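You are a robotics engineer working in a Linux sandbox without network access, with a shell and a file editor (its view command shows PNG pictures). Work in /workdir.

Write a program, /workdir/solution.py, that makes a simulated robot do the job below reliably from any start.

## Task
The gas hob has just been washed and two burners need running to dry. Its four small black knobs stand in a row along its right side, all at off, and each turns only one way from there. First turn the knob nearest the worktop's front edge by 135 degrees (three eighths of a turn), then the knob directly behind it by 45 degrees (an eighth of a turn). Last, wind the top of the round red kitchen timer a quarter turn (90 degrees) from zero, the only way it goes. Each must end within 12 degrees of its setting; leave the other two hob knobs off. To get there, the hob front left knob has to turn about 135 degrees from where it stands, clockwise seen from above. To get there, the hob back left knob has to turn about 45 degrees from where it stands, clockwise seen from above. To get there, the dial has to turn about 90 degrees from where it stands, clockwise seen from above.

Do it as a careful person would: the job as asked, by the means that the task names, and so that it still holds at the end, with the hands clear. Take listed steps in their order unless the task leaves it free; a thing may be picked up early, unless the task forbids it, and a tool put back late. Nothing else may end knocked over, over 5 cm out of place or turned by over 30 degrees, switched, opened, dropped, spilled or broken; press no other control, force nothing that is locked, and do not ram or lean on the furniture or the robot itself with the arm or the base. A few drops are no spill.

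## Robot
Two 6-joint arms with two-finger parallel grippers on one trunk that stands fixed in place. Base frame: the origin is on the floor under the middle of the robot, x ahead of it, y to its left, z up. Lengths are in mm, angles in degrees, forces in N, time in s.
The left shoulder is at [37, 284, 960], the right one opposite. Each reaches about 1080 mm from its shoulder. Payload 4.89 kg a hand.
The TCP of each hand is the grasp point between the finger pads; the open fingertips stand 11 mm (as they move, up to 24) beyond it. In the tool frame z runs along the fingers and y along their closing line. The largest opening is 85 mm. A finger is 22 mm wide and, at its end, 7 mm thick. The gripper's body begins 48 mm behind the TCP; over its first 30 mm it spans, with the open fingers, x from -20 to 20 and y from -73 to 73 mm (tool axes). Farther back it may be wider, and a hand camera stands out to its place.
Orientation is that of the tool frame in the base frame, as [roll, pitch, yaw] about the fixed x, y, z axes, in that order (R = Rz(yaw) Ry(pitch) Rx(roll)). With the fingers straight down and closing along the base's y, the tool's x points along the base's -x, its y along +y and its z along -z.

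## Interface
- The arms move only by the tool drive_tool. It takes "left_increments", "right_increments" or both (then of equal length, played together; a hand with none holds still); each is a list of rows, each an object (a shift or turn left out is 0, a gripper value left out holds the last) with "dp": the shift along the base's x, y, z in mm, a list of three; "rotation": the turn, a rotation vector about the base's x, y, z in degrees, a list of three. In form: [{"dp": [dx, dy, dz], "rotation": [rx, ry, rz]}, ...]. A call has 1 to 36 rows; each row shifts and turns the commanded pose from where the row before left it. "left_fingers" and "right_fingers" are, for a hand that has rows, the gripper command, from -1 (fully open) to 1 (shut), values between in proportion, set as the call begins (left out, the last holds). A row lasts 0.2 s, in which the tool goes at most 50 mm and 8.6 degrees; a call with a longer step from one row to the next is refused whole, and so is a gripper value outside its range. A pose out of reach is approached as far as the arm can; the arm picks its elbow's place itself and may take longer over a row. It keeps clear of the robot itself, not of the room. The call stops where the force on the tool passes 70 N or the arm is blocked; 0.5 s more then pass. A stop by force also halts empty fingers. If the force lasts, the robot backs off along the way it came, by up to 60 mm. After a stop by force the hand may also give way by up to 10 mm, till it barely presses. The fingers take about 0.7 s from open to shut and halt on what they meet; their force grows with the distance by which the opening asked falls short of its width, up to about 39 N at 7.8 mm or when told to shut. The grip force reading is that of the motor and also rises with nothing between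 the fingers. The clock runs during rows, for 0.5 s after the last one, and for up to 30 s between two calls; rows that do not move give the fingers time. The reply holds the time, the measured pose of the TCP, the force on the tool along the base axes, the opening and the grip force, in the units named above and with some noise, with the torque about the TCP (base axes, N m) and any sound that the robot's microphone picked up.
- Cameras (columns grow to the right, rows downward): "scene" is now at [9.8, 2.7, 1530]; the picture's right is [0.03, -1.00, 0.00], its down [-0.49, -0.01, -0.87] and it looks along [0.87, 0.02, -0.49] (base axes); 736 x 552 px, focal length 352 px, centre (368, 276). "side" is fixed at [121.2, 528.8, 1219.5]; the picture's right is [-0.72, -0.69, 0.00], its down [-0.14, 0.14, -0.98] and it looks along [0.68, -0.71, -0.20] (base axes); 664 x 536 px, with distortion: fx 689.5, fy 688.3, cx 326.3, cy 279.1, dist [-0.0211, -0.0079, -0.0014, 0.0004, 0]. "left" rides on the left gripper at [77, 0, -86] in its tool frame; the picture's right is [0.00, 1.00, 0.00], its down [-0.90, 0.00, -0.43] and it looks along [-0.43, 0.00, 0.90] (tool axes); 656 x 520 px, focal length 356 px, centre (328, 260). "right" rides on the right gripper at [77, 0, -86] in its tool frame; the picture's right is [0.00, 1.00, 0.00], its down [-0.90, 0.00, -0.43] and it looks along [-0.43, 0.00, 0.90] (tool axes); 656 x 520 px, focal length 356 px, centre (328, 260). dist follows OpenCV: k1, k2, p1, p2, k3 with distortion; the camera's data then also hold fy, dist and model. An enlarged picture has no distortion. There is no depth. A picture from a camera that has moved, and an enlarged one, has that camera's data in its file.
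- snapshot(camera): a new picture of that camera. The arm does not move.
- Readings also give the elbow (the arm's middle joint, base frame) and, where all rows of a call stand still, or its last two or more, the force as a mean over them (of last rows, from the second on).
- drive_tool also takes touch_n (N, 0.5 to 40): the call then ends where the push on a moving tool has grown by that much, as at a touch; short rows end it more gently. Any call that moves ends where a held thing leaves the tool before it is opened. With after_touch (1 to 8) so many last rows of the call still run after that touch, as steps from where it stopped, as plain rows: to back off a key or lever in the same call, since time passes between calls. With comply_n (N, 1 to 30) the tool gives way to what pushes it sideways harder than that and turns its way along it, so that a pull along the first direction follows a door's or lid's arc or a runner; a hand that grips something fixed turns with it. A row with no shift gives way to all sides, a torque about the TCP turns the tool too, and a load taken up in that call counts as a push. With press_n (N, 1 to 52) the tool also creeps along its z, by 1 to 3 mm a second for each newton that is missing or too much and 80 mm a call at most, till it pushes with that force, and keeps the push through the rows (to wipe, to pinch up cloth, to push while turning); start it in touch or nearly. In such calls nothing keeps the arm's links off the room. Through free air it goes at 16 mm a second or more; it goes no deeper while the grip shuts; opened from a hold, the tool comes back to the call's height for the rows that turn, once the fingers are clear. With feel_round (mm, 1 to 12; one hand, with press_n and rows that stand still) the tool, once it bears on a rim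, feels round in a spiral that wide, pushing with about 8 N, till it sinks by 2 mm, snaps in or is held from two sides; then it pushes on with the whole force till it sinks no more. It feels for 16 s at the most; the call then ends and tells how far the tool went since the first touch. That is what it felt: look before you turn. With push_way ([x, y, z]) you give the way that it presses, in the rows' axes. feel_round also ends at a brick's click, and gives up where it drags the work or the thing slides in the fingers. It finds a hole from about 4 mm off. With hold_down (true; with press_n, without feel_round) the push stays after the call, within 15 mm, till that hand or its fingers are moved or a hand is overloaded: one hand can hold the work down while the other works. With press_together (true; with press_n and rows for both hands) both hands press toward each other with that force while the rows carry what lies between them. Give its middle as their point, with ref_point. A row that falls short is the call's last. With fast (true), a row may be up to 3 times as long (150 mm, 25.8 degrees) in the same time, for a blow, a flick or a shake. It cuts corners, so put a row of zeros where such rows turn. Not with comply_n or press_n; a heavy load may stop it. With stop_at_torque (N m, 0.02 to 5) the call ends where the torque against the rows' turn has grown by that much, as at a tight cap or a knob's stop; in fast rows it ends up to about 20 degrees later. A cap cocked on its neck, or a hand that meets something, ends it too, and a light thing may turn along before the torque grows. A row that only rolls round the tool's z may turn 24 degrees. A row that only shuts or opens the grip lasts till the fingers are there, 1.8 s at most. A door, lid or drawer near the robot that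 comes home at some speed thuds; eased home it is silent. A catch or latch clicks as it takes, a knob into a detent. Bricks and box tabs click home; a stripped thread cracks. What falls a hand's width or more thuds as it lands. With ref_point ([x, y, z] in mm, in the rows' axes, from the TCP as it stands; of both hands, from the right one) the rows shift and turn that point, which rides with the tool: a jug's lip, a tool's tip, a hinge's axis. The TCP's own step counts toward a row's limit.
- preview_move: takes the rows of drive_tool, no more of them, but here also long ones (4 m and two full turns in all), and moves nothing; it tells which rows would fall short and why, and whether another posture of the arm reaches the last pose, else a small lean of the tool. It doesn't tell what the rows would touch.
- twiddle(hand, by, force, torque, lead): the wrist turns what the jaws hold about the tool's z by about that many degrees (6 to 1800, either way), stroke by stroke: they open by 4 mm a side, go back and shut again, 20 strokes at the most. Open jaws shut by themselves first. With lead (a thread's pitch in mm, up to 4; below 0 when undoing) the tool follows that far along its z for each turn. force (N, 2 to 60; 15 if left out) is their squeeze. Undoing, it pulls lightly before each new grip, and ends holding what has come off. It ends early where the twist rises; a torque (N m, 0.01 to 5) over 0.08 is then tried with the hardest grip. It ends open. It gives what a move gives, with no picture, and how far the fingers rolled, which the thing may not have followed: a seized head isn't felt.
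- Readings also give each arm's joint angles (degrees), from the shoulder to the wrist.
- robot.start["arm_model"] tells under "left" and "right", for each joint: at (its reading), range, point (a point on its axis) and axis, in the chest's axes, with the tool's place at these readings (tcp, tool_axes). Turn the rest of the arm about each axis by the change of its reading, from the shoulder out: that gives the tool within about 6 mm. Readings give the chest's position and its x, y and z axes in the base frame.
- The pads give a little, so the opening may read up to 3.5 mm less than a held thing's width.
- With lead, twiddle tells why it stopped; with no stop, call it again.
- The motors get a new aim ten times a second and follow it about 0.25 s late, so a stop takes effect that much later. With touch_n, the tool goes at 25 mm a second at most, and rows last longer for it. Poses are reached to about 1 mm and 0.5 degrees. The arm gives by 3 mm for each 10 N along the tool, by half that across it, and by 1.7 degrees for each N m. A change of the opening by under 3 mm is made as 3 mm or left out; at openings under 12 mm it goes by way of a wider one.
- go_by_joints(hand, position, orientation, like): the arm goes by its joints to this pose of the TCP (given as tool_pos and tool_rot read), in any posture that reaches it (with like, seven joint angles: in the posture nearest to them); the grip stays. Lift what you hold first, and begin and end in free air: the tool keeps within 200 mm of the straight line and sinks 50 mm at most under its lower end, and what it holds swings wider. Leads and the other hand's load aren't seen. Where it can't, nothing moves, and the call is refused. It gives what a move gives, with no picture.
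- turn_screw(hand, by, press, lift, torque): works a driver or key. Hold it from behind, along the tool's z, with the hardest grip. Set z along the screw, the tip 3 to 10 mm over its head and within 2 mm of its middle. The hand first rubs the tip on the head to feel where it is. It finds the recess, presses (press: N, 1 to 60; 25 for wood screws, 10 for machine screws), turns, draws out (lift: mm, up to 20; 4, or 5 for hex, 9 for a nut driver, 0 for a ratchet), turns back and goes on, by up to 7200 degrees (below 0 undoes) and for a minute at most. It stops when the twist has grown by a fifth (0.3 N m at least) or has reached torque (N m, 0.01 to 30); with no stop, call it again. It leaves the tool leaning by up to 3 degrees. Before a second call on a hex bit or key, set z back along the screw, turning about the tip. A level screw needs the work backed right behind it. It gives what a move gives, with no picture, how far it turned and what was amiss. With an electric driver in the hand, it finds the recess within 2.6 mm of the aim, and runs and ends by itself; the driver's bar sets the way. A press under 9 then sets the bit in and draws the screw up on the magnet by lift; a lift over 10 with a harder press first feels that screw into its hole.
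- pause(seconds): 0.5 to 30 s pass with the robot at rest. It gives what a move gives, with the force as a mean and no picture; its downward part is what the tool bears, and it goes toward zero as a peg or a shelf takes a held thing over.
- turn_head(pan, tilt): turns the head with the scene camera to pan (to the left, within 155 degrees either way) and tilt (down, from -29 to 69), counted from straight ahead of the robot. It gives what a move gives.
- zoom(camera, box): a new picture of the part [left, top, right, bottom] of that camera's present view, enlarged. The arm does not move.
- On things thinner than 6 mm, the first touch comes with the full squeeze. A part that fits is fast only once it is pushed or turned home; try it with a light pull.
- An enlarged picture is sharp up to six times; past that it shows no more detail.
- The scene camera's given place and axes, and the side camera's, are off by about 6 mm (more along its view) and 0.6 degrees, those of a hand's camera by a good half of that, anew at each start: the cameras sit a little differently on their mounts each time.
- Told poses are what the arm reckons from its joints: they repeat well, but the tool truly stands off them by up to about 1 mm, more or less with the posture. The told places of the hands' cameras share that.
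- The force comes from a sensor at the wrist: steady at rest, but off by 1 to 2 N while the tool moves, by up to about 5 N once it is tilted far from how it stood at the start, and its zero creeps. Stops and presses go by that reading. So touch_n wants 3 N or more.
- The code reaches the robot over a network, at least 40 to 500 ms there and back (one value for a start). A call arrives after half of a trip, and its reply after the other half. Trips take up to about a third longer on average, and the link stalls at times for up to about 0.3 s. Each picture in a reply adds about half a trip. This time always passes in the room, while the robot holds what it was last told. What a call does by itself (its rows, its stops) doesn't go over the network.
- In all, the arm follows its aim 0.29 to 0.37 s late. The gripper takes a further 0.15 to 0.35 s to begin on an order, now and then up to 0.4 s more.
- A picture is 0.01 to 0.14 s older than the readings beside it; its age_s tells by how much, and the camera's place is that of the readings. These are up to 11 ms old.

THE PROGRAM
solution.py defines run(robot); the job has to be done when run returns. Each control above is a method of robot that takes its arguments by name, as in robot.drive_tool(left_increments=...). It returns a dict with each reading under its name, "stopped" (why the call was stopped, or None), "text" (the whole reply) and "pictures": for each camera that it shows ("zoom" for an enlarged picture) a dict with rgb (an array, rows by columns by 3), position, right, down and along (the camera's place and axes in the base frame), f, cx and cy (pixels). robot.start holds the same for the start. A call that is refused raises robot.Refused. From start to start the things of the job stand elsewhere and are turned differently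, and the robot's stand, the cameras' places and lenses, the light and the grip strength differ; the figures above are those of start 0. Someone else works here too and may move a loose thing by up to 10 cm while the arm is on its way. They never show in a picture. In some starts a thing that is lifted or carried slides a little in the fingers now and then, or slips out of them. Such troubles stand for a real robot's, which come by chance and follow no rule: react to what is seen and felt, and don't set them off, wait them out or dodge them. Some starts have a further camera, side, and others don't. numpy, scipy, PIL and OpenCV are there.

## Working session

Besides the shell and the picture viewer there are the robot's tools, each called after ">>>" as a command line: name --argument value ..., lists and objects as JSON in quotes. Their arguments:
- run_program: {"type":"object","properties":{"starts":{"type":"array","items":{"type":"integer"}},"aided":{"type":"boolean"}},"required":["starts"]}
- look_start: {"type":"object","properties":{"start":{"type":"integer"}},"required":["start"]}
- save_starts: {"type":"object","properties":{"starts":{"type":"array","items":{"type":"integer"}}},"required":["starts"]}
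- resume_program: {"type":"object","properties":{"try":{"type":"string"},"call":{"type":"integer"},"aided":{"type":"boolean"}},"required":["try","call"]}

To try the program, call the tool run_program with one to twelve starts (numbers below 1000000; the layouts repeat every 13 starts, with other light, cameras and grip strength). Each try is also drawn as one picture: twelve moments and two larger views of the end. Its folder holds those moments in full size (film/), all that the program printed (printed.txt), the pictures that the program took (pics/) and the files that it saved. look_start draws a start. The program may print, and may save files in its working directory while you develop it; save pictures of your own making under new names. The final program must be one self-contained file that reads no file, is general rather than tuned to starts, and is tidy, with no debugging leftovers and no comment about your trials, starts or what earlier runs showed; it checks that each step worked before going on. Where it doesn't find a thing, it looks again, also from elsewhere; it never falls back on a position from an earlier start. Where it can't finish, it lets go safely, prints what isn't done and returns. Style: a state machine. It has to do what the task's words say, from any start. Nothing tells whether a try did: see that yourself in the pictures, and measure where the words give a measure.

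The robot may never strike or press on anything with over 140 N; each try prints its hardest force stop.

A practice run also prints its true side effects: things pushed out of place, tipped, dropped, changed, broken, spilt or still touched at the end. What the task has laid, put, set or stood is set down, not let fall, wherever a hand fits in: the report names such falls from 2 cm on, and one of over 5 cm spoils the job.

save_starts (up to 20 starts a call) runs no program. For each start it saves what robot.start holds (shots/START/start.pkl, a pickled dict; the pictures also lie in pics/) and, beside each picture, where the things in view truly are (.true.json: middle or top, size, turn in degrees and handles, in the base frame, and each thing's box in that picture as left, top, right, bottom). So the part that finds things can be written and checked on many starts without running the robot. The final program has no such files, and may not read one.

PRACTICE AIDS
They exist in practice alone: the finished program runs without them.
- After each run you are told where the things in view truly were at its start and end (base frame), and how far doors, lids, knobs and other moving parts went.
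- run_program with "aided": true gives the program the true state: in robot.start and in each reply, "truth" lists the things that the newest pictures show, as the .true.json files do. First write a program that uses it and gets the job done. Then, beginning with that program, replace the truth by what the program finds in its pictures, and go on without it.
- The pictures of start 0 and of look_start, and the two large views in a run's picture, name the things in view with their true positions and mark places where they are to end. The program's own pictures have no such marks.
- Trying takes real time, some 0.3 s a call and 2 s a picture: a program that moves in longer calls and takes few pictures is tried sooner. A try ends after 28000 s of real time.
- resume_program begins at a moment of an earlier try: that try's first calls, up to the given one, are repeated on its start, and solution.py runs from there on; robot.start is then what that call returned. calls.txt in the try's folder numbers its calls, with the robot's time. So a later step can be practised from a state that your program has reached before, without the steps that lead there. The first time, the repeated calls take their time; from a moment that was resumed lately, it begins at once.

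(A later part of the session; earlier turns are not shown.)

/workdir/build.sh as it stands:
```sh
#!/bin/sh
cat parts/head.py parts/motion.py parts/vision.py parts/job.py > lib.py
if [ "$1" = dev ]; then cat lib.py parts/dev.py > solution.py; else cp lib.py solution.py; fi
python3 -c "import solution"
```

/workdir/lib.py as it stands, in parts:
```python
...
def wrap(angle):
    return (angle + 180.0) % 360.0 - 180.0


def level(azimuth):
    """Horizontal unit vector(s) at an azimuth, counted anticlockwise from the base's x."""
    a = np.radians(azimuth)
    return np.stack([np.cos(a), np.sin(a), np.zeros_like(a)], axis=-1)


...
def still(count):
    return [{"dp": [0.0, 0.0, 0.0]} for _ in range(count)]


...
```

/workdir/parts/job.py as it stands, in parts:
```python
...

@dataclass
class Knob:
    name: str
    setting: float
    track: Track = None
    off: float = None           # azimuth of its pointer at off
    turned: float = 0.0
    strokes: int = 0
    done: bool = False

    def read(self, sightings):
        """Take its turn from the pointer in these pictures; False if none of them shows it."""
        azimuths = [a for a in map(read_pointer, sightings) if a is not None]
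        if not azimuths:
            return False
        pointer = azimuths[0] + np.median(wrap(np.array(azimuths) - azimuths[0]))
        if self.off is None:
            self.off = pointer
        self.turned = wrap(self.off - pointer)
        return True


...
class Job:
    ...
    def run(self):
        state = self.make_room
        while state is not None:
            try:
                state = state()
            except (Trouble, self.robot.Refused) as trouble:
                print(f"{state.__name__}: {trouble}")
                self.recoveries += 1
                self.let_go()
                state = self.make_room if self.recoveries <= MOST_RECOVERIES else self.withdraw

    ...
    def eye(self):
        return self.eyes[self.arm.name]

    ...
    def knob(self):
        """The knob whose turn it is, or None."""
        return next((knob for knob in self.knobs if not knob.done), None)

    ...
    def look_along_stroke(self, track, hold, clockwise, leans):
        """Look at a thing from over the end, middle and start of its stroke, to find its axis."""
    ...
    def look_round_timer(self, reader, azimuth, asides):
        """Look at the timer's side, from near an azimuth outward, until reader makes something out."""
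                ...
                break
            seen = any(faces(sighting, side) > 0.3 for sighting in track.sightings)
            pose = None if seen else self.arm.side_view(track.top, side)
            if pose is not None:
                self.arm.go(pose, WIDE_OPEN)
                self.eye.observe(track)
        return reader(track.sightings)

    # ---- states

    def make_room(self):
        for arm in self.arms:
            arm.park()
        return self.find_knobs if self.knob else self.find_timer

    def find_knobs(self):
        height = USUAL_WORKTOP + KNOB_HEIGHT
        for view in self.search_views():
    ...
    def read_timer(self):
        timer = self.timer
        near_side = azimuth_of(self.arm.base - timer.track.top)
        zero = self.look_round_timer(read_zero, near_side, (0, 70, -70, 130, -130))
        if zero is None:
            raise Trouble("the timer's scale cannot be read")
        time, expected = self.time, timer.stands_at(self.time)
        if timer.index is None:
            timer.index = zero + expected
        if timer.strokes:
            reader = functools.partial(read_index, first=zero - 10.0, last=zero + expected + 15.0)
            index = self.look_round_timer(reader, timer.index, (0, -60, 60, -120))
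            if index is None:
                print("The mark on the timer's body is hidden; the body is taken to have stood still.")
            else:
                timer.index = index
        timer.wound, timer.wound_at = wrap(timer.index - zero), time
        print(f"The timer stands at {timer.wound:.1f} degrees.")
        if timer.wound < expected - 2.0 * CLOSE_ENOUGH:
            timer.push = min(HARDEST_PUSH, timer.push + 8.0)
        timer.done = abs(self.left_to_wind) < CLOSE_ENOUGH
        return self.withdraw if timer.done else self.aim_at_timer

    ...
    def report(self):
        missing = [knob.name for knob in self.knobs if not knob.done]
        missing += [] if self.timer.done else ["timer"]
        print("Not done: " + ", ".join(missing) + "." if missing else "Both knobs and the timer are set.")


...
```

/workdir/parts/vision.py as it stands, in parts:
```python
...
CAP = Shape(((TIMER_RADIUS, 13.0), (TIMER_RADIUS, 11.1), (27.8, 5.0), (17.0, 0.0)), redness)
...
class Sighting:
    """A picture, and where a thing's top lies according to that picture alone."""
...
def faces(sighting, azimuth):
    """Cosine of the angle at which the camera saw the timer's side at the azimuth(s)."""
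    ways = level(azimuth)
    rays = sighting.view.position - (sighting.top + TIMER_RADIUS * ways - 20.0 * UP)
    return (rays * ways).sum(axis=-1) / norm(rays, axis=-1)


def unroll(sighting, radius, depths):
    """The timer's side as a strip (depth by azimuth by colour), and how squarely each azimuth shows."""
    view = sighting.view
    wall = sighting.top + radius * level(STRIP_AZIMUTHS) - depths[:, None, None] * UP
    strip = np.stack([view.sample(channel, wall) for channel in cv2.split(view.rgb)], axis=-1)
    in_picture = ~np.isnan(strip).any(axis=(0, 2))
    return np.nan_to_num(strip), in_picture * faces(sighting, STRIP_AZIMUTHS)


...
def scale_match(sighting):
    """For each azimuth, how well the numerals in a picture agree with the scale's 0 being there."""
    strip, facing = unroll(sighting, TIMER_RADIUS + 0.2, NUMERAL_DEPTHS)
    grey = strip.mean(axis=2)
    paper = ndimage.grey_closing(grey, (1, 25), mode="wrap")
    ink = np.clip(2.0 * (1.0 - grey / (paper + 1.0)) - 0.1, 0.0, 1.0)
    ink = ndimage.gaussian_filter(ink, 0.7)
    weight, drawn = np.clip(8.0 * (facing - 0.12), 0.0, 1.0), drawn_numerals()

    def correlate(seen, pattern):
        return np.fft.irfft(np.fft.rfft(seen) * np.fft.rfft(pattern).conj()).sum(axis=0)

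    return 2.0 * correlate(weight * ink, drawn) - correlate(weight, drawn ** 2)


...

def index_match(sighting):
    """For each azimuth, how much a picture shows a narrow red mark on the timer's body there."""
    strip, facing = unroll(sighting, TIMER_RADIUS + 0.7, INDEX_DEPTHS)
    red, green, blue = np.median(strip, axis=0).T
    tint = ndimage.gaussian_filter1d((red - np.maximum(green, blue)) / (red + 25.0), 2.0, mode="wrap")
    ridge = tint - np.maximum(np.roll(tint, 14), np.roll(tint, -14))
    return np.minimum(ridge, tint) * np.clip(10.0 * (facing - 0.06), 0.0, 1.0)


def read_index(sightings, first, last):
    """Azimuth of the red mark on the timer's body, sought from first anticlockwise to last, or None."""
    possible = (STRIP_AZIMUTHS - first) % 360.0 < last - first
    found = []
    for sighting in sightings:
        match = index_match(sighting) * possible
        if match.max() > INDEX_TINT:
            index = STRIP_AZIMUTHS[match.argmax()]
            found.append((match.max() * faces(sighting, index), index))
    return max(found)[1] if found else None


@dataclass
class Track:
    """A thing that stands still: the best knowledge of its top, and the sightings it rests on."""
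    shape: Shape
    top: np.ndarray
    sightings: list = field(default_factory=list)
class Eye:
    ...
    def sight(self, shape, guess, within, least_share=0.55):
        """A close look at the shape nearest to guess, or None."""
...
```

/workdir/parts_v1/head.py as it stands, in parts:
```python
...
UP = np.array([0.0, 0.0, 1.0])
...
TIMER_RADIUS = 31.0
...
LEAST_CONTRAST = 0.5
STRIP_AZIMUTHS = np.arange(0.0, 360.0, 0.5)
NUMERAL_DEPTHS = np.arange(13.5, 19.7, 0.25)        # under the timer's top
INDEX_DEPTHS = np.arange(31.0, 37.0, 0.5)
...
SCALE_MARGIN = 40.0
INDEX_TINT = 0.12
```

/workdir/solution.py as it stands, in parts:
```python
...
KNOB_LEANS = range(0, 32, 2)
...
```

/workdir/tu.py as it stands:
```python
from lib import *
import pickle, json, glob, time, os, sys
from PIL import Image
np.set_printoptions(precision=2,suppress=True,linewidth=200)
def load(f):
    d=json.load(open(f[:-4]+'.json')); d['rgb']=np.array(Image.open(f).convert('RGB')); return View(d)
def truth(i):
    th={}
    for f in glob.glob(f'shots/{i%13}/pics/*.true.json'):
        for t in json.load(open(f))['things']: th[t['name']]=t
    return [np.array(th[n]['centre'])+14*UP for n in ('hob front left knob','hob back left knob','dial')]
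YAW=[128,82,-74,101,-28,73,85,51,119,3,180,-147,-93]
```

```bash
cd /workdir && python3 - <<'E'
p='parts/vision.py'; s=open(p).read()
old=s[s.index("def index_match(sighting):"):s.index("@dataclass\nclass Track:")]
new='''def index_match(sighting):
    """For each azimuth, how much a picture shows a narrow red mark on the timer's body there."""
    strip, facing = unroll(sighting, TIMER_RADIUS + 1.0, INDEX_DEPTHS)
    red, green, blue = np.median(strip, axis=0).T
    tint = ndimage.gaussian_filter1d((red - np.maximum(green, blue)) / (red + 25.0), 2.0, mode="wrap")
    ridge = tint - np.maximum(np.roll(tint, 14), np.roll(tint, -14))
    return np.minimum(ridge, tint) * (facing > 0.04)


def read_index(sightings, first, last):
    """(doubt, azimuth) of the mark on the body, sought from first anticlockwise to last, or None.

    The mark stands proud, so its azimuth is the less sure the more it is seen from the side.
    """
    possible = (STRIP_AZIMUTHS - first) % 360.0 < last - first
    ways, found = level(STRIP_AZIMUTHS), []
    for sighting in sightings:
        rays = (sighting.view.position - sighting.top - TIMER_RADIUS * ways) * (1.0 - UP)
        doubt = INDEX_DOUBTS[0] * norm(rays, axis=1) / np.maximum((rays * ways).sum(axis=1), 1e-6)
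        match = index_match(sighting) * possible * (doubt < INDEX_DOUBTS[1])
        if match.max() > INDEX_TINT:
            found.append((doubt[match.argmax()], STRIP_AZIMUTHS[match.argmax()]))
    return min(found, default=None)


'''
s=s.replace(old,new); open(p,'w').write(s)
p='parts/head.py'; s=open(p).read()
s=s.replace("INDEX_TINT = 0.12\n","INDEX_TINT = 0.18\nINDEX_DOUBTS = (1.5, 10.0)      # seen head-on, and the most that is of use\n"); open(p,'w').write(s)
p='parts/job.py'; s=open(p).read()
s=s.replace("""            index = self.look_round_timer(reader, timer.index, (0, -60, 60, -120))
            if index is None:
                print("The mark on the timer's body is hidden; the body is taken to have stood still.")
            else:
                timer.index = index
""","""            doubt, index = self.look_round_timer(reader, timer.index, (0, -60, 60, -120)) or (None, None)
            if index is None:
                print("The mark on the timer's body is hidden; the body is taken to have stood still.")
            elif abs(wrap(index - timer.index)) > doubt:
                timer.index = index
""")
open(p,'w').write(s)
E
./build.sh dev
cat > /tmp/t6.py <<'E'
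import sys; sys.path.insert(0,'/workdir')
from tu import *
rows=[];bad=0;n=0
for f,st,top in pickle.load(open('caps.pkl','rb')):
    s=Sighting(load(f),top); true=(YAW[st%13]-90)%360
    r=read_index([s],0,360); n+=1
    fa=float(faces(s,true))
    if r is None:
        if fa>0.05: print('miss',f[5:],'%.2f'%fa,'%.2f'%index_match(s).max())
        continue
    e=wrap(r[1]-true); rows.append((r[0],e))
    if abs(e)>0.6*r[0]: print(f[5:],'face %.2f doubt %.1f err %.1f m %.2f'%(fa,r[0],e,index_match(s).max()))
rows=np.array(rows); print(n,len(rows),np.abs(rows[:,1]).max())
E
python3 /tmp/t6.py
```

```text
miss 008_start10/pics/062_zoom.png 0.15 0.15
008_start10/pics/065_zoom.png face 0.30 doubt 2.7 err 2.0 m 0.34
miss 008_start10/pics/069_zoom.png 0.07 0.17
008_start10/pics/086_zoom.png face 0.30 doubt 2.7 err 2.0 m 0.33
miss 008_start10/pics/093_zoom.png 0.07 0.14
009_start28/pics/068_zoom.png face 0.20 doubt 2.2 err -1.5 m 0.57
009_start28/pics/088_zoom.png face 0.22 doubt 2.2 err -1.5 m 0.58
miss 009_start29/pics/074_zoom.png 0.07 0.17
009_start30/pics/063_zoom.png face 0.39 doubt 1.9 err -1.5 m 0.67
009_start30/pics/070_zoom.png face 0.18 doubt 2.4 err -2.0 m 0.58
010_start33/pics/066_zoom.png face 0.31 doubt 2.6 err -2.5 m 0.57
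010_start35/pics/069_zoom.png face 0.55 doubt 1.5 err -1.0 m 0.67
010_start35/pics/096_zoom.png face 0.55 doubt 1.5 err -2.0 m 0.67
010_start37/pics/069_zoom.png face 0.55 doubt 1.5 err -1.0 m 0.65
010_start38/pics/067_zoom.png face 0.24 doubt 1.6 err 1.0 m 0.63
miss 011_start49/pics/098_zoom.png 0.09 0.12
miss 011_start49/pics/104_zoom.png 0.07 0.07
011_start49/pics/127_zoom.png face 0.09 doubt 6.1 err 4.0 m 0.20
miss 011_start49/pics/134_zoom.png 0.07 0.11
miss 011_start49/pics/153_zoom.png 0.08 0.17
miss 011_start49/pics/160_zoom.png 0.07 0.05
miss 011_start49/pics/182_zoom.png 0.07 0.08
miss 012_start42/pics/090_zoom.png 0.06 0.17
012_start42/pics/128_zoom.png face 0.07 doubt 5.6 err -4.0 m 0.29
miss 012_start42/pics/158_zoom.png 0.06 0.11
012_start42/pics/163_zoom.png face 0.07 doubt 5.6 err -4.5 m 0.30
miss 012_start42/pics/192_zoom.png 0.06 0.15
miss 012_start62/pics/061_zoom.png 0.08 0.10
012_start62/pics/064_zoom.png face 0.30 doubt 3.4 err 4.5 m 0.33
012_start62/pics/067_zoom.png face 0.14 doubt 5.1 err 7.5 m 0.29
012_start62/pics/083_zoom.png face 0.31 doubt 3.4 err 4.5 m 0.43
012_start62/pics/086_zoom.png face 0.31 doubt 3.4 err 4.5 m 0.38
012_start62/pics/090_zoom.png face 0.14 doubt 5.0 err 7.5 m 0.28
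012_start62/pics/093_zoom.png face -0.03 doubt 6.9 err 14.5 m 0.19
012_start62/pics/108_zoom.png face 0.31 doubt 3.4 err 4.5 m 0.39
012_start62/pics/111_zoom.png face 0.31 doubt 3.3 err 5.0 m 0.43
012_start62/pics/114_zoom.png face 0.14 doubt 4.9 err 8.0 m 0.32
012_start62/pics/132_zoom.png face 0.32 doubt 3.3 err 4.5 m 0.35
012_start62/pics/135_zoom.png face 0.23 doubt 4.0 err 5.5 m 0.31
012_start62/pics/138_zoom.png face 0.13 doubt 5.2 err 7.5 m 0.30
012_start62/pics/154_zoom.png face 0.24 doubt 4.0 err 5.5 m 0.34
012_start62/pics/157_zoom.png face 0.24 doubt 3.9 err 5.5 m 0.35
012_start62/pics/161_zoom.png face 0.14 doubt 5.2 err 7.0 m 0.32
012_start62/pics/164_zoom.png face 0.03 doubt 6.1 err 12.0 m 0.32
012_start62/pics/177_zoom.png face 0.25 doubt 3.8 err 5.5 m 0.37
250 84 14.5
```

```bash
cd /workdir && cat > /tmp/t7.py <<'E'
import sys; sys.path.insert(0,'/workdir')
from tu import *
import lib
S=[(f,st,Sighting(load(f),top)) for f,st,top in pickle.load(open('caps.pkl','rb'))]
S=[x for x in S if faces(x[2],(YAW[x[1]%13]-90)%360)>-0.15]
un=lib.unroll
for R in (30.9,31.1,31.3,31.5,31.7):
    lib.unroll=lambda s,r,d: un(s,R,d)
    rows=[];miss=0;w=[]
    for f,st,s in S:
        true=(YAW[st%13]-90)%360
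        r=read_index([s],0,360)
        if r is None: miss+=faces(s,true)>0.05; continue
        e=wrap(r[1]-true); rows.append((r[0],e))
        if abs(e)>r[0]: w.append((f[5:16],round(float(r[0]),1),float(e)))
    rows=np.array(rows); print(R,len(rows),'miss',miss,'rms %.2f max %.1f'%(np.sqrt((rows[:,1]**2).mean()),np.abs(rows[:,1]).max()),w)
E
python3 /tmp/t7.py
```

```text
30.9 67 miss 28 rms 1.34 max 3.0 [('010_start35', 1.5, -2.0)]
31.1 72 miss 23 rms 1.04 max 2.5 [('010_start35', 1.5, -2.0)]
31.3 79 miss 16 rms 1.13 max 3.0 [('010_start35', 1.5, -2.0)]
31.5 83 miss 13 rms 1.74 max 8.0 [('010_start35', 1.5, -2.0)]
31.7 86 miss 11 rms 2.63 max 12.5 [('010_start35', 1.5, -2.0), ('012_start62', 3.5, 3.5), ('012_start62', 8.3, 12.5), ('012_start62', 3.4, 4.0), ('012_start62', 3.4, 3.5), ('012_start62', 4.2, 4.5), ('012_start62', 7.5, 9.5)]
```

```bash
cd /workdir && python3 - <<'E'
p='parts/vision.py'; s=open(p).read()
s=s.replace("def unroll(sighting, radius, depths):","def unroll(sighting, depths):")
s=s.replace("wall = sighting.top + radius * level(STRIP_AZIMUTHS)","wall = sighting.top + PRINT_RADIUS * level(STRIP_AZIMUTHS)")
s=s.replace("unroll(sighting, TIMER_RADIUS + 0.2, NUMERAL_DEPTHS)","unroll(sighting, NUMERAL_DEPTHS)")
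s=s.replace("unroll(sighting, TIMER_RADIUS + 1.0, INDEX_DEPTHS)","unroll(sighting, INDEX_DEPTHS)")
s=s.replace("The mark stands proud, so its azimuth is the less sure the more it is seen from the side.","The more the mark is seen from the side, the less sure is its azimuth.")
open(p,'w').write(s)
p='parts/head.py'; s=open(p).read()
s=s.replace("STRIP_AZIMUTHS = ","PRINT_RADIUS = TIMER_RADIUS + 0.2       # of the scale and the mark on the timer's side\nSTRIP_AZIMUTHS = ")
s=s.replace("INDEX_TINT = 0.18","INDEX_TINT = 0.15")
s=s.replace("INDEX_DOUBTS = (1.5, 10.0)  ","INDEX_DOUBTS = (2.0, 13.0)  ")
open(p,'w').write(s)
p='parts/job.py'; s=open(p).read()
s=s.replace("""            except (Trouble, self.robot.Refused) as trouble:
                print(f"{state.__name__}""","""            except (Trouble, self.robot.Refused, ValueError) as trouble:
                print(f"{state.__name__}""")
old=s[s.index("        if timer.strokes:\n"):s.index("        timer.wound, timer.wound_at = wrap(timer.index - zero), time")]
s=s.replace(old,"""        if timer.strokes:
            self.check_timer_body(zero - 10.0, zero + expected + 15.0)
""")
s=s.replace("    # ---- states\n",'''    def check_timer_body(self, first, last):
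        """See whether the timer's body has turned; its mark lies between these azimuths."""
        reader = functools.partial(read_index, first=first, last=last)
        found = self.look_round_timer(reader, self.timer.index, (0, -60, 60, -120))
        if found is None:
            print("The mark on the timer's body is hidden; the body is taken to have stood still.")
            return
        doubt, index = found
        if abs(wrap(index - self.timer.index)) > doubt:
            self.timer.index = index

    # ---- states
''')
open(p,'w').write(s)
E
./build.sh; python3 /tmp/t6.py | tail -22; python3 -m pyflakes solution.py 2>&1 | head; awk 'length>104' solution.py; sed -n 20,70p solution.py; sed -n '/^class Job/,$p' solution.py
```

```text
miss 008_start10/pics/069_zoom.png 0.07 0.28
miss 008_start10/pics/093_zoom.png 0.07 0.18
miss 009_start28/pics/080_zoom.png 0.06 0.44
010_start35/pics/096_zoom.png face 0.55 doubt 2.0 err -2.0 m 0.68
miss 011_start49/pics/098_zoom.png 0.09 0.18
miss 011_start49/pics/104_zoom.png 0.07 0.17
miss 011_start49/pics/127_zoom.png 0.09 0.15
miss 011_start49/pics/134_zoom.png 0.07 0.17
miss 011_start49/pics/153_zoom.png 0.08 0.20
miss 011_start49/pics/160_zoom.png 0.07 0.14
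miss 011_start49/pics/182_zoom.png 0.07 0.15
miss 012_start42/pics/158_zoom.png 0.06 0.24
miss 012_start62/pics/061_zoom.png 0.08 0.13
miss 012_start62/pics/090_zoom.png 0.14 0.12
250 82 2.5
python3.13: No module named pyflakes
                    errors.append((error - deep) / (0.5 + 0.001 * norm(ray)) + deep / (0.02 * norm(ray)))
        sightings = self.look_along_stroke(knob.track, knob_hold, knob.setting - knob.turned, KNOB_LEANS)
        print("Not done: " + ", ".join(missing) + "." if missing else "Both knobs and the timer are set.")
from scipy.spatial.transform import Rotation

# The job; all turns are clockwise seen from above.
KNOB_SETTINGS = (("front knob", 135.0), ("second knob", 45.0))
TIMER_SETTING = 90.0
CLOSE_ENOUGH = 5.0
TIMER_RUN_DOWN = 0.1        # degrees a second: sixty minutes to a full turn
TIMER_LEAD = 2.5            # what it runs down while it is checked and the hand withdraws
MOST_STROKES = 8            # for each thing
MOST_RECOVERIES = 6

# The robot.
UP = np.array([0.0, 0.0, 1.0])
FINGERS_DOWN = Rotation.from_matrix(np.diag([-1.0, 1.0, -1.0]))
HAND_CAMERA = np.array([77.0, 0.0, -86.0])
MOUNT_PLAY = np.array([3.5, 3.5, 7.0, 0.007, 0.007, 0.007])     # mm and radians, camera axes
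REST_OFFSET = np.array([400.0, 0.0, 220.0])                     # from the arm's base
WIDE_OPEN = 85.3
MOST_ROWS = 36
TURN_STEP = 5.0
ELBOW_BEND, FREE_BEND = 22.0, 16.0      # least bend in contact and in free air
SHORTEST_SPAN = 300.0
ROLL_LIMIT = 160.0
HOVER = 65.0

# Holding a knob.
KNOB_OPENING = 52.0
KNOB_WIDTHS = (29.0, 41.0)
KNOB_GRIP_DEPTH = 12.0      # of the grip, under the knob's top
KNOB_PAD_REACH = 18.0       # of the grip, beyond the TCP
KNOB_TORQUE_LIMIT = 1.0     # N m
KNOB_LEANS = range(0, 32, 2)

# Bearing on the timer.
TIMER_RADIUS = 31.0
TIMER_OPENING = 26.0
FINGERTIP_CORNER = np.array([10.5, 0.0, 24.0])      # tool frame, at that opening
TIMER_PUSH, HARDEST_PUSH = 32.0, 48.0
TIMER_LEANS = range(6, 48, 2)

# Looking.
USUAL_WORKTOP = 900.0       # only a first guess; heights are measured
KNOB_HEIGHT, TIMER_HEIGHT = 30.0, 60.0
SEARCH_MIDDLE, SEARCH_EXTENT = np.array([900.0, 0.0]), np.array([450.0, 700.0])
FARTHEST_WORK = 1120.0
LEAST_CONTRAST = 0.5
PRINT_RADIUS = TIMER_RADIUS + 0.2       # of the scale and the mark on the timer's side
STRIP_AZIMUTHS = np.arange(0.0, 360.0, 0.5)
NUMERAL_DEPTHS = np.arange(13.5, 19.7, 0.25)        # under the timer's top
INDEX_DEPTHS = np.arange(31.0, 37.0, 0.5)
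SCALE_NUMERALS = (0, 10, 20, 40, 50)
class Job:
    """The state machine. Each state is a method that returns the next state, or None at the end."""

    def __init__(self, robot):
        self.robot = robot
        self.arms = [Arm(robot, name) for name in ("left", "right")]
        self.eyes = {arm.name: Eye(robot, arm.name) for arm in self.arms}
        self.knobs = [Knob(name, setting) for name, setting in KNOB_SETTINGS]
        self.timer = Timer()
        self.recoveries = 0

    def run(self):
        state = self.make_room
        while state is not None:
            try:
                state = state()
            except (Trouble, self.robot.Refused, ValueError) as trouble:
                print(f"{state.__name__}: {trouble}")
                self.recoveries += 1
                self.let_go()
                state = self.make_room if self.recoveries <= MOST_RECOVERIES else self.withdraw

    # ---- helpers

    @property
    def eye(self):
        return self.eyes[self.arm.name]

    @property
    def knob(self):
        """The knob whose turn it is, or None."""
        return next((knob for knob in self.knobs if not knob.done), None)

    @property
    def time(self):
        return max(arm.reply["t"] for arm in self.arms)

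    @property
    def left_to_wind(self):
        return TIMER_SETTING + TIMER_LEAD - self.timer.stands_at(self.time)

    def take_arm(self, point):
        """Work with the arm nearest to point, and keep the other one out of the way."""
        self.arm, other = sorted(self.arms, key=lambda arm: norm(point - arm.base))
        other.park()

    def let_go(self):
        """Open the working hand a little and lift it clear; also used after trouble."""
        try:
            self.arm.set_fingers(min(WIDE_OPEN, self.arm.reading("grip_width") + 18.0))
            pose = self.arm.pose
            if pose.place[2] < self.arm.rest.place[2] - HOVER:
                self.arm.glide(pose.backed(HOVER))
        except self.robot.Refused as refusal:
            print(f"let_go: {refusal}")

    def search_views(self):
        """Pictures of the worktop, first from the head, then from each hand."""
        height, width = self.robot.start["pictures"]["scene"]["rgb"].shape[:2]
        box = [width // 4, height // 4, 3 * width // 4, 3 * height // 4]
        for pan in np.roll((0, 18, -18), self.recoveries):
            self.robot.turn_head(pan=int(pan), tilt=36)
            yield View(self.robot.zoom(camera="scene", box=box)["pictures"]["zoom"])
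        for across in (100.0, 300.0, -100.0, -300.0):
            point = np.array([750.0, across, USUAL_WORKTOP + 100.0])
            self.take_arm(point)
            self.arm.go(self.arm.overview(point, 0.0), WIDE_OPEN)
            yield self.eye.snapshot()

    def look_along_stroke(self, track, hold, clockwise, leans):
        """Look at a thing from over the end, middle and start of its stroke, to find its axis."""
        first, stroke = self.arm.plan_stroke(hold, track.top, clockwise, leans)
        sightings = []
        for pose in [first.turned(track.top, stroke * share) for share in (1.0, 0.5, 0.0)]:
            self.arm.go(pose.backed(HOVER), WIDE_OPEN)
            sightings.append(self.eye.observe(track))
        sightings = [sighting for sighting in sightings if sighting is not None]
        if len(sightings) < 2:
            raise Trouble("it is not seen from close by")
        return sightings

    def look_round_timer(self, reader, azimuth, asides):
        """Look at the timer's side, from near an azimuth outward, until reader makes something out."""
        track = self.timer.track
        for side in azimuth + np.array(asides):
            if reader(track.sightings) is not None:
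                break
            seen = any(faces(sighting, side) > 0.3 for sighting in track.sightings)
            pose = None if seen else self.arm.side_view(track.top, side)
            if pose is not None:
                self.arm.go(pose, WIDE_OPEN)
                self.eye.observe(track)
        return reader(track.sightings)

    def check_timer_body(self, first, last):
        """See whether the timer's body has turned; its mark lies between these azimuths."""
        reader = functools.partial(read_index, first=first, last=last)
        found = self.look_round_timer(reader, self.timer.index, (0, -60, 60, -120))
        if found is None:
            print("The mark on the timer's body is hidden; the body is taken to have stood still.")
            return
        doubt, index = found
        if abs(wrap(index - self.timer.index)) > doubt:
            self.timer.index = index

    # ---- states

    def make_room(self):
        for arm in self.arms:
            arm.park()
        return self.find_knobs if self.knob else self.find_timer

    def find_knobs(self):
        height = USUAL_WORKTOP + KNOB_HEIGHT
        for view in self.search_views():
            row = find_knob_row(view, height)
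            if row is None:
                continue
            self.take_arm(row[1])
            self.arm.go(self.arm.overview(row[0], azimuth_of(row[3] - row[0])), WIDE_OPEN)
            row = find_knob_row(self.eye.snapshot(), height)
            if row is not None:
                for knob, top in zip(self.knobs, row):
                    knob.track = self.eye.start_track(KNOB, top)
                    self.eye.observe(knob.track)
                if all(knob.track.sightings for knob in self.knobs):
                    return self.aim_at_knob
            self.arm.park()
        raise Trouble("the row of knobs is not found")

    def aim_at_knob(self):
        knob = self.knob
        if knob.strokes >= MOST_STROKES:
            return self.withdraw
        sightings = self.look_along_stroke(knob.track, knob_hold, knob.setting - knob.turned, KNOB_LEANS)
        if not knob.read(sightings):
            raise Trouble(f"the {knob.name}'s pointer is not seen")
        return self.check_knob if abs(knob.setting - knob.turned) < CLOSE_ENOUGH else self.turn_knob

    def turn_knob(self):
        arm, knob, top = self.arm, self.knob, self.knob.track.top
        first, stroke = arm.plan_stroke(knob_hold, top, knob.setting - knob.turned, KNOB_LEANS)
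        arm.go(first.backed(35.0), KNOB_OPENING, within=0.6)
        if not arm.glide(first, step=5.0, touch_n=8.0):
            raise Trouble(f"the fingers met something on their way round the {knob.name}")
        if not KNOB_WIDTHS[0] < arm.set_fingers(0.0) < KNOB_WIDTHS[1]:
            raise Trouble(f"the fingers did not close on the {knob.name}")
        knob.strokes += 1
        arm.turn(top, stroke, stop_at_torque=KNOB_TORQUE_LIMIT)
        arm.set_fingers(KNOB_OPENING)
        arm.go(arm.pose.backed(HOVER))
        return self.check_knob

    def check_knob(self):
        knob, here = self.knob, self.arm.pose
        for back in (0.0, 20.0, 40.0):
            if back:
                self.arm.go(here.turned(knob.track.top, -back))
            sighting = self.eye.observe(knob.track)
            if sighting is not None and knob.read([sighting]):
                break
        else:
            raise Trouble(f"the {knob.name}'s pointer is not seen")
        print(f"The {knob.name} stands at {knob.turned:.1f} degrees.")
        knob.done = abs(knob.setting - knob.turned) < CLOSE_ENOUGH
        return self.aim_at_knob if self.knob else self.make_room

    def find_timer(self):
        height = self.knobs[0].track.top[2] - KNOB_HEIGHT + TIMER_HEIGHT
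        self.timer.index = None
        for view in self.search_views():
            reds = [top for _, top in spot(view, CAP, height) if top[0] < FARTHEST_WORK]
            for top in sorted(reds, key=lambda top: fit_outline(view, CAP, top) is None)[:2]:
                self.take_arm(top)
                self.arm.go(self.arm.overview(top, azimuth_of(top - self.arm.base)), WIDE_OPEN)
                track = self.timer.track = self.eye.start_track(CAP, top)
                if self.eye.observe(track, within=160.0) is not None:
                    if all(norm(track.top - self.arm.base) < norm(track.top - other.base) + 40.0
                           for other in self.arms):
                        return self.read_timer
                self.arm.park()
        raise Trouble("the timer is not found")

    def read_timer(self):
        timer = self.timer
        near_side = azimuth_of(self.arm.base - timer.track.top)
        zero = self.look_round_timer(read_zero, near_side, (0, 70, -70, 130, -130))
        if zero is None:
            raise Trouble("the timer's scale cannot be read")
        time, expected = self.time, timer.stands_at(self.time)
        if timer.index is None:
            timer.index = zero + expected
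        if timer.strokes:
            self.check_timer_body(zero - 10.0, zero + expected + 15.0)
        timer.wound, timer.wound_at = wrap(timer.index - zero), time
        print(f"The timer stands at {timer.wound:.1f} degrees.")
        if timer.wound < expected - 2.0 * CLOSE_ENOUGH:
            timer.push = min(HARDEST_PUSH, timer.push + 8.0)
        timer.done = abs(self.left_to_wind) < CLOSE_ENOUGH
        return self.withdraw if timer.done else self.aim_at_timer

    def aim_at_timer(self):
        timer = self.timer
        if timer.strokes >= MOST_STROKES:
            return self.withdraw
        self.look_along_stroke(timer.track, timer_hold, self.left_to_wind, TIMER_LEANS)
        return self.wind_timer

    def wind_timer(self):
        arm, timer, top = self.arm, self.timer, self.timer.track.top
        first, stroke = arm.plan_stroke(timer_hold, top, self.left_to_wind, TIMER_LEANS)
        arm.go(first.shifted(18.0 * UP), TIMER_OPENING, within=0.6)
        if arm.glide(first.shifted(-15.0 * UP), step=2.0, touch_n=6.0):
            raise Trouble("the fingertips did not meet the timer")
        under_fingers = self.eye.sight(CAP, top, 30.0, least_share=0.35)
        if under_fingers is None or norm((under_fingers.top - timer.track.sightings[-1].top)[:2]) > 6.0:
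            raise Trouble("the timer is not under the fingertips")
        bearing = {"press_n": timer.push, "push_way": [0.0, 0.0, -1.0]}
        arm.drive(still(6), **bearing)
        timer.strokes += 1
        turned = arm.turn(top, stroke, **bearing)
        timer.wound, timer.wound_at = timer.stands_at(self.time) + turned, self.time
        clear = arm.pose.backed(HOVER)
        arm.drive([{"dp": [0.0, 0.0, 35.0]}], TIMER_OPENING + 8.0)
        arm.go(clear, WIDE_OPEN)
        timer.track = self.eye.start_track(CAP, top)
        if self.eye.observe(timer.track) is None:
            raise Trouble("the timer is not seen after the stroke")
        return self.read_timer

    def withdraw(self):
        for arm in self.arms:
            try:
                arm.park()
            except (Trouble, self.robot.Refused) as trouble:
                print(f"withdraw: {trouble}")
        return self.report

    def report(self):
        missing = [knob.name for knob in self.knobs if not knob.done]
        missing += [] if self.timer.done else ["timer"]
        print("Not done: " + ", ".join(missing) + "." if missing else "Both knobs and the timer are set.")


def run(robot):
    Job(robot).run()
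```

```bash
cd /workdir && python3 - <<'E'
p='parts/job.py'; s=open(p).read()
s=s.replace('''    """The state machine. Each state is a method that returns the next state, or None at the end."""
''','''    """The state machine. Each state is a method that returns the next state, or None at the end.

    make_room -> find_knobs -> (aim_at_knob -> turn_knob -> check_knob), till both are set ->
    make_room -> find_timer -> read_timer -> (aim_at_timer -> wind_timer -> read_timer), till it
    is set -> withdraw -> report. After trouble the hand lets go and the search begins anew.
    """
''')
s=s.replace('"""Open the working hand a little and lift it clear; also used after trouble."""','"""Open the working hand a little and lift it clear."""')
s=s.replace("""        sightings = self.look_along_stroke(knob.track, knob_hold, knob.setting - knob.turned, KNOB_LEANS)
""","""        sightings = self.look_along_stroke(knob.track, knob_hold, knob.left_to_turn, KNOB_LEANS)
""")
s=s.replace("abs(knob.setting - knob.turned)","abs(knob.left_to_turn)").replace("top, knob.setting - knob.turned, KNOB_LEANS","top, knob.left_to_turn, KNOB_LEANS")
s=s.replace('''    done: bool = False

    def read(self, sightings):''','''    done: bool = False

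    @property
    def left_to_turn(self):
        return self.setting - self.turned

    def read(self, sightings):''')
s=s.replace('''        print("Not done: " + ", ".join(missing) + "." if missing else "Both knobs and the timer are set.")''','''        print(f"Not done: {', '.join(missing)}." if missing else "Both knobs and the timer are set.")''')
s=s.replace('''        under_fingers = self.eye.sight(CAP, top, 30.0, least_share=0.35)
        if under_fingers is None or norm((under_fingers.top - timer.track.sightings[-1].top)[:2]) > 6.0:
''','''        before, now = timer.track.sightings[-1], self.eye.sight(CAP, top, 30.0, least_share=0.35)
        if now is None or norm((now.top - before.top)[:2]) > 6.0:
''')
open(p,'w').write(s)
p='parts/vision.py'; s=open(p).read()
s=s.replace("""                    errors.append((error - deep) / (0.5 + 0.001 * norm(ray)) + deep / (0.02 * norm(ray)))""","""                    errors.append((error - deep) / (0.5 + 0.001 * norm(ray))
                                  + deep / (0.02 * norm(ray)))""")
open(p,'w').write(s)
E
./build.sh; awk 'length>104' solution.py; wc -l solution.py; md5sum solution.py; grep -nE "open\(|truth|np\.set_print|_drive" solution.py
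python3 - <<'E'
import re,ast
s=open('/workdir/solution.py').read()
for n in sorted(set(re.findall(r'\b[A-Z][A-Z_]{2,}\b',s))|{n.name for n in ast.walk(ast.parse(s)) if isinstance(n,(ast.FunctionDef,ast.ClassDef))}):
    if len(re.findall(r'\b'+n+r'\b',s))<2: print('once:',n)
E
```

```text
887 solution.py
e2d1e9fa969c2014cc1c965d50dca00e  solution.py
once: FONT_HERSHEY_SIMPLEX
once: INTER_AREA
```

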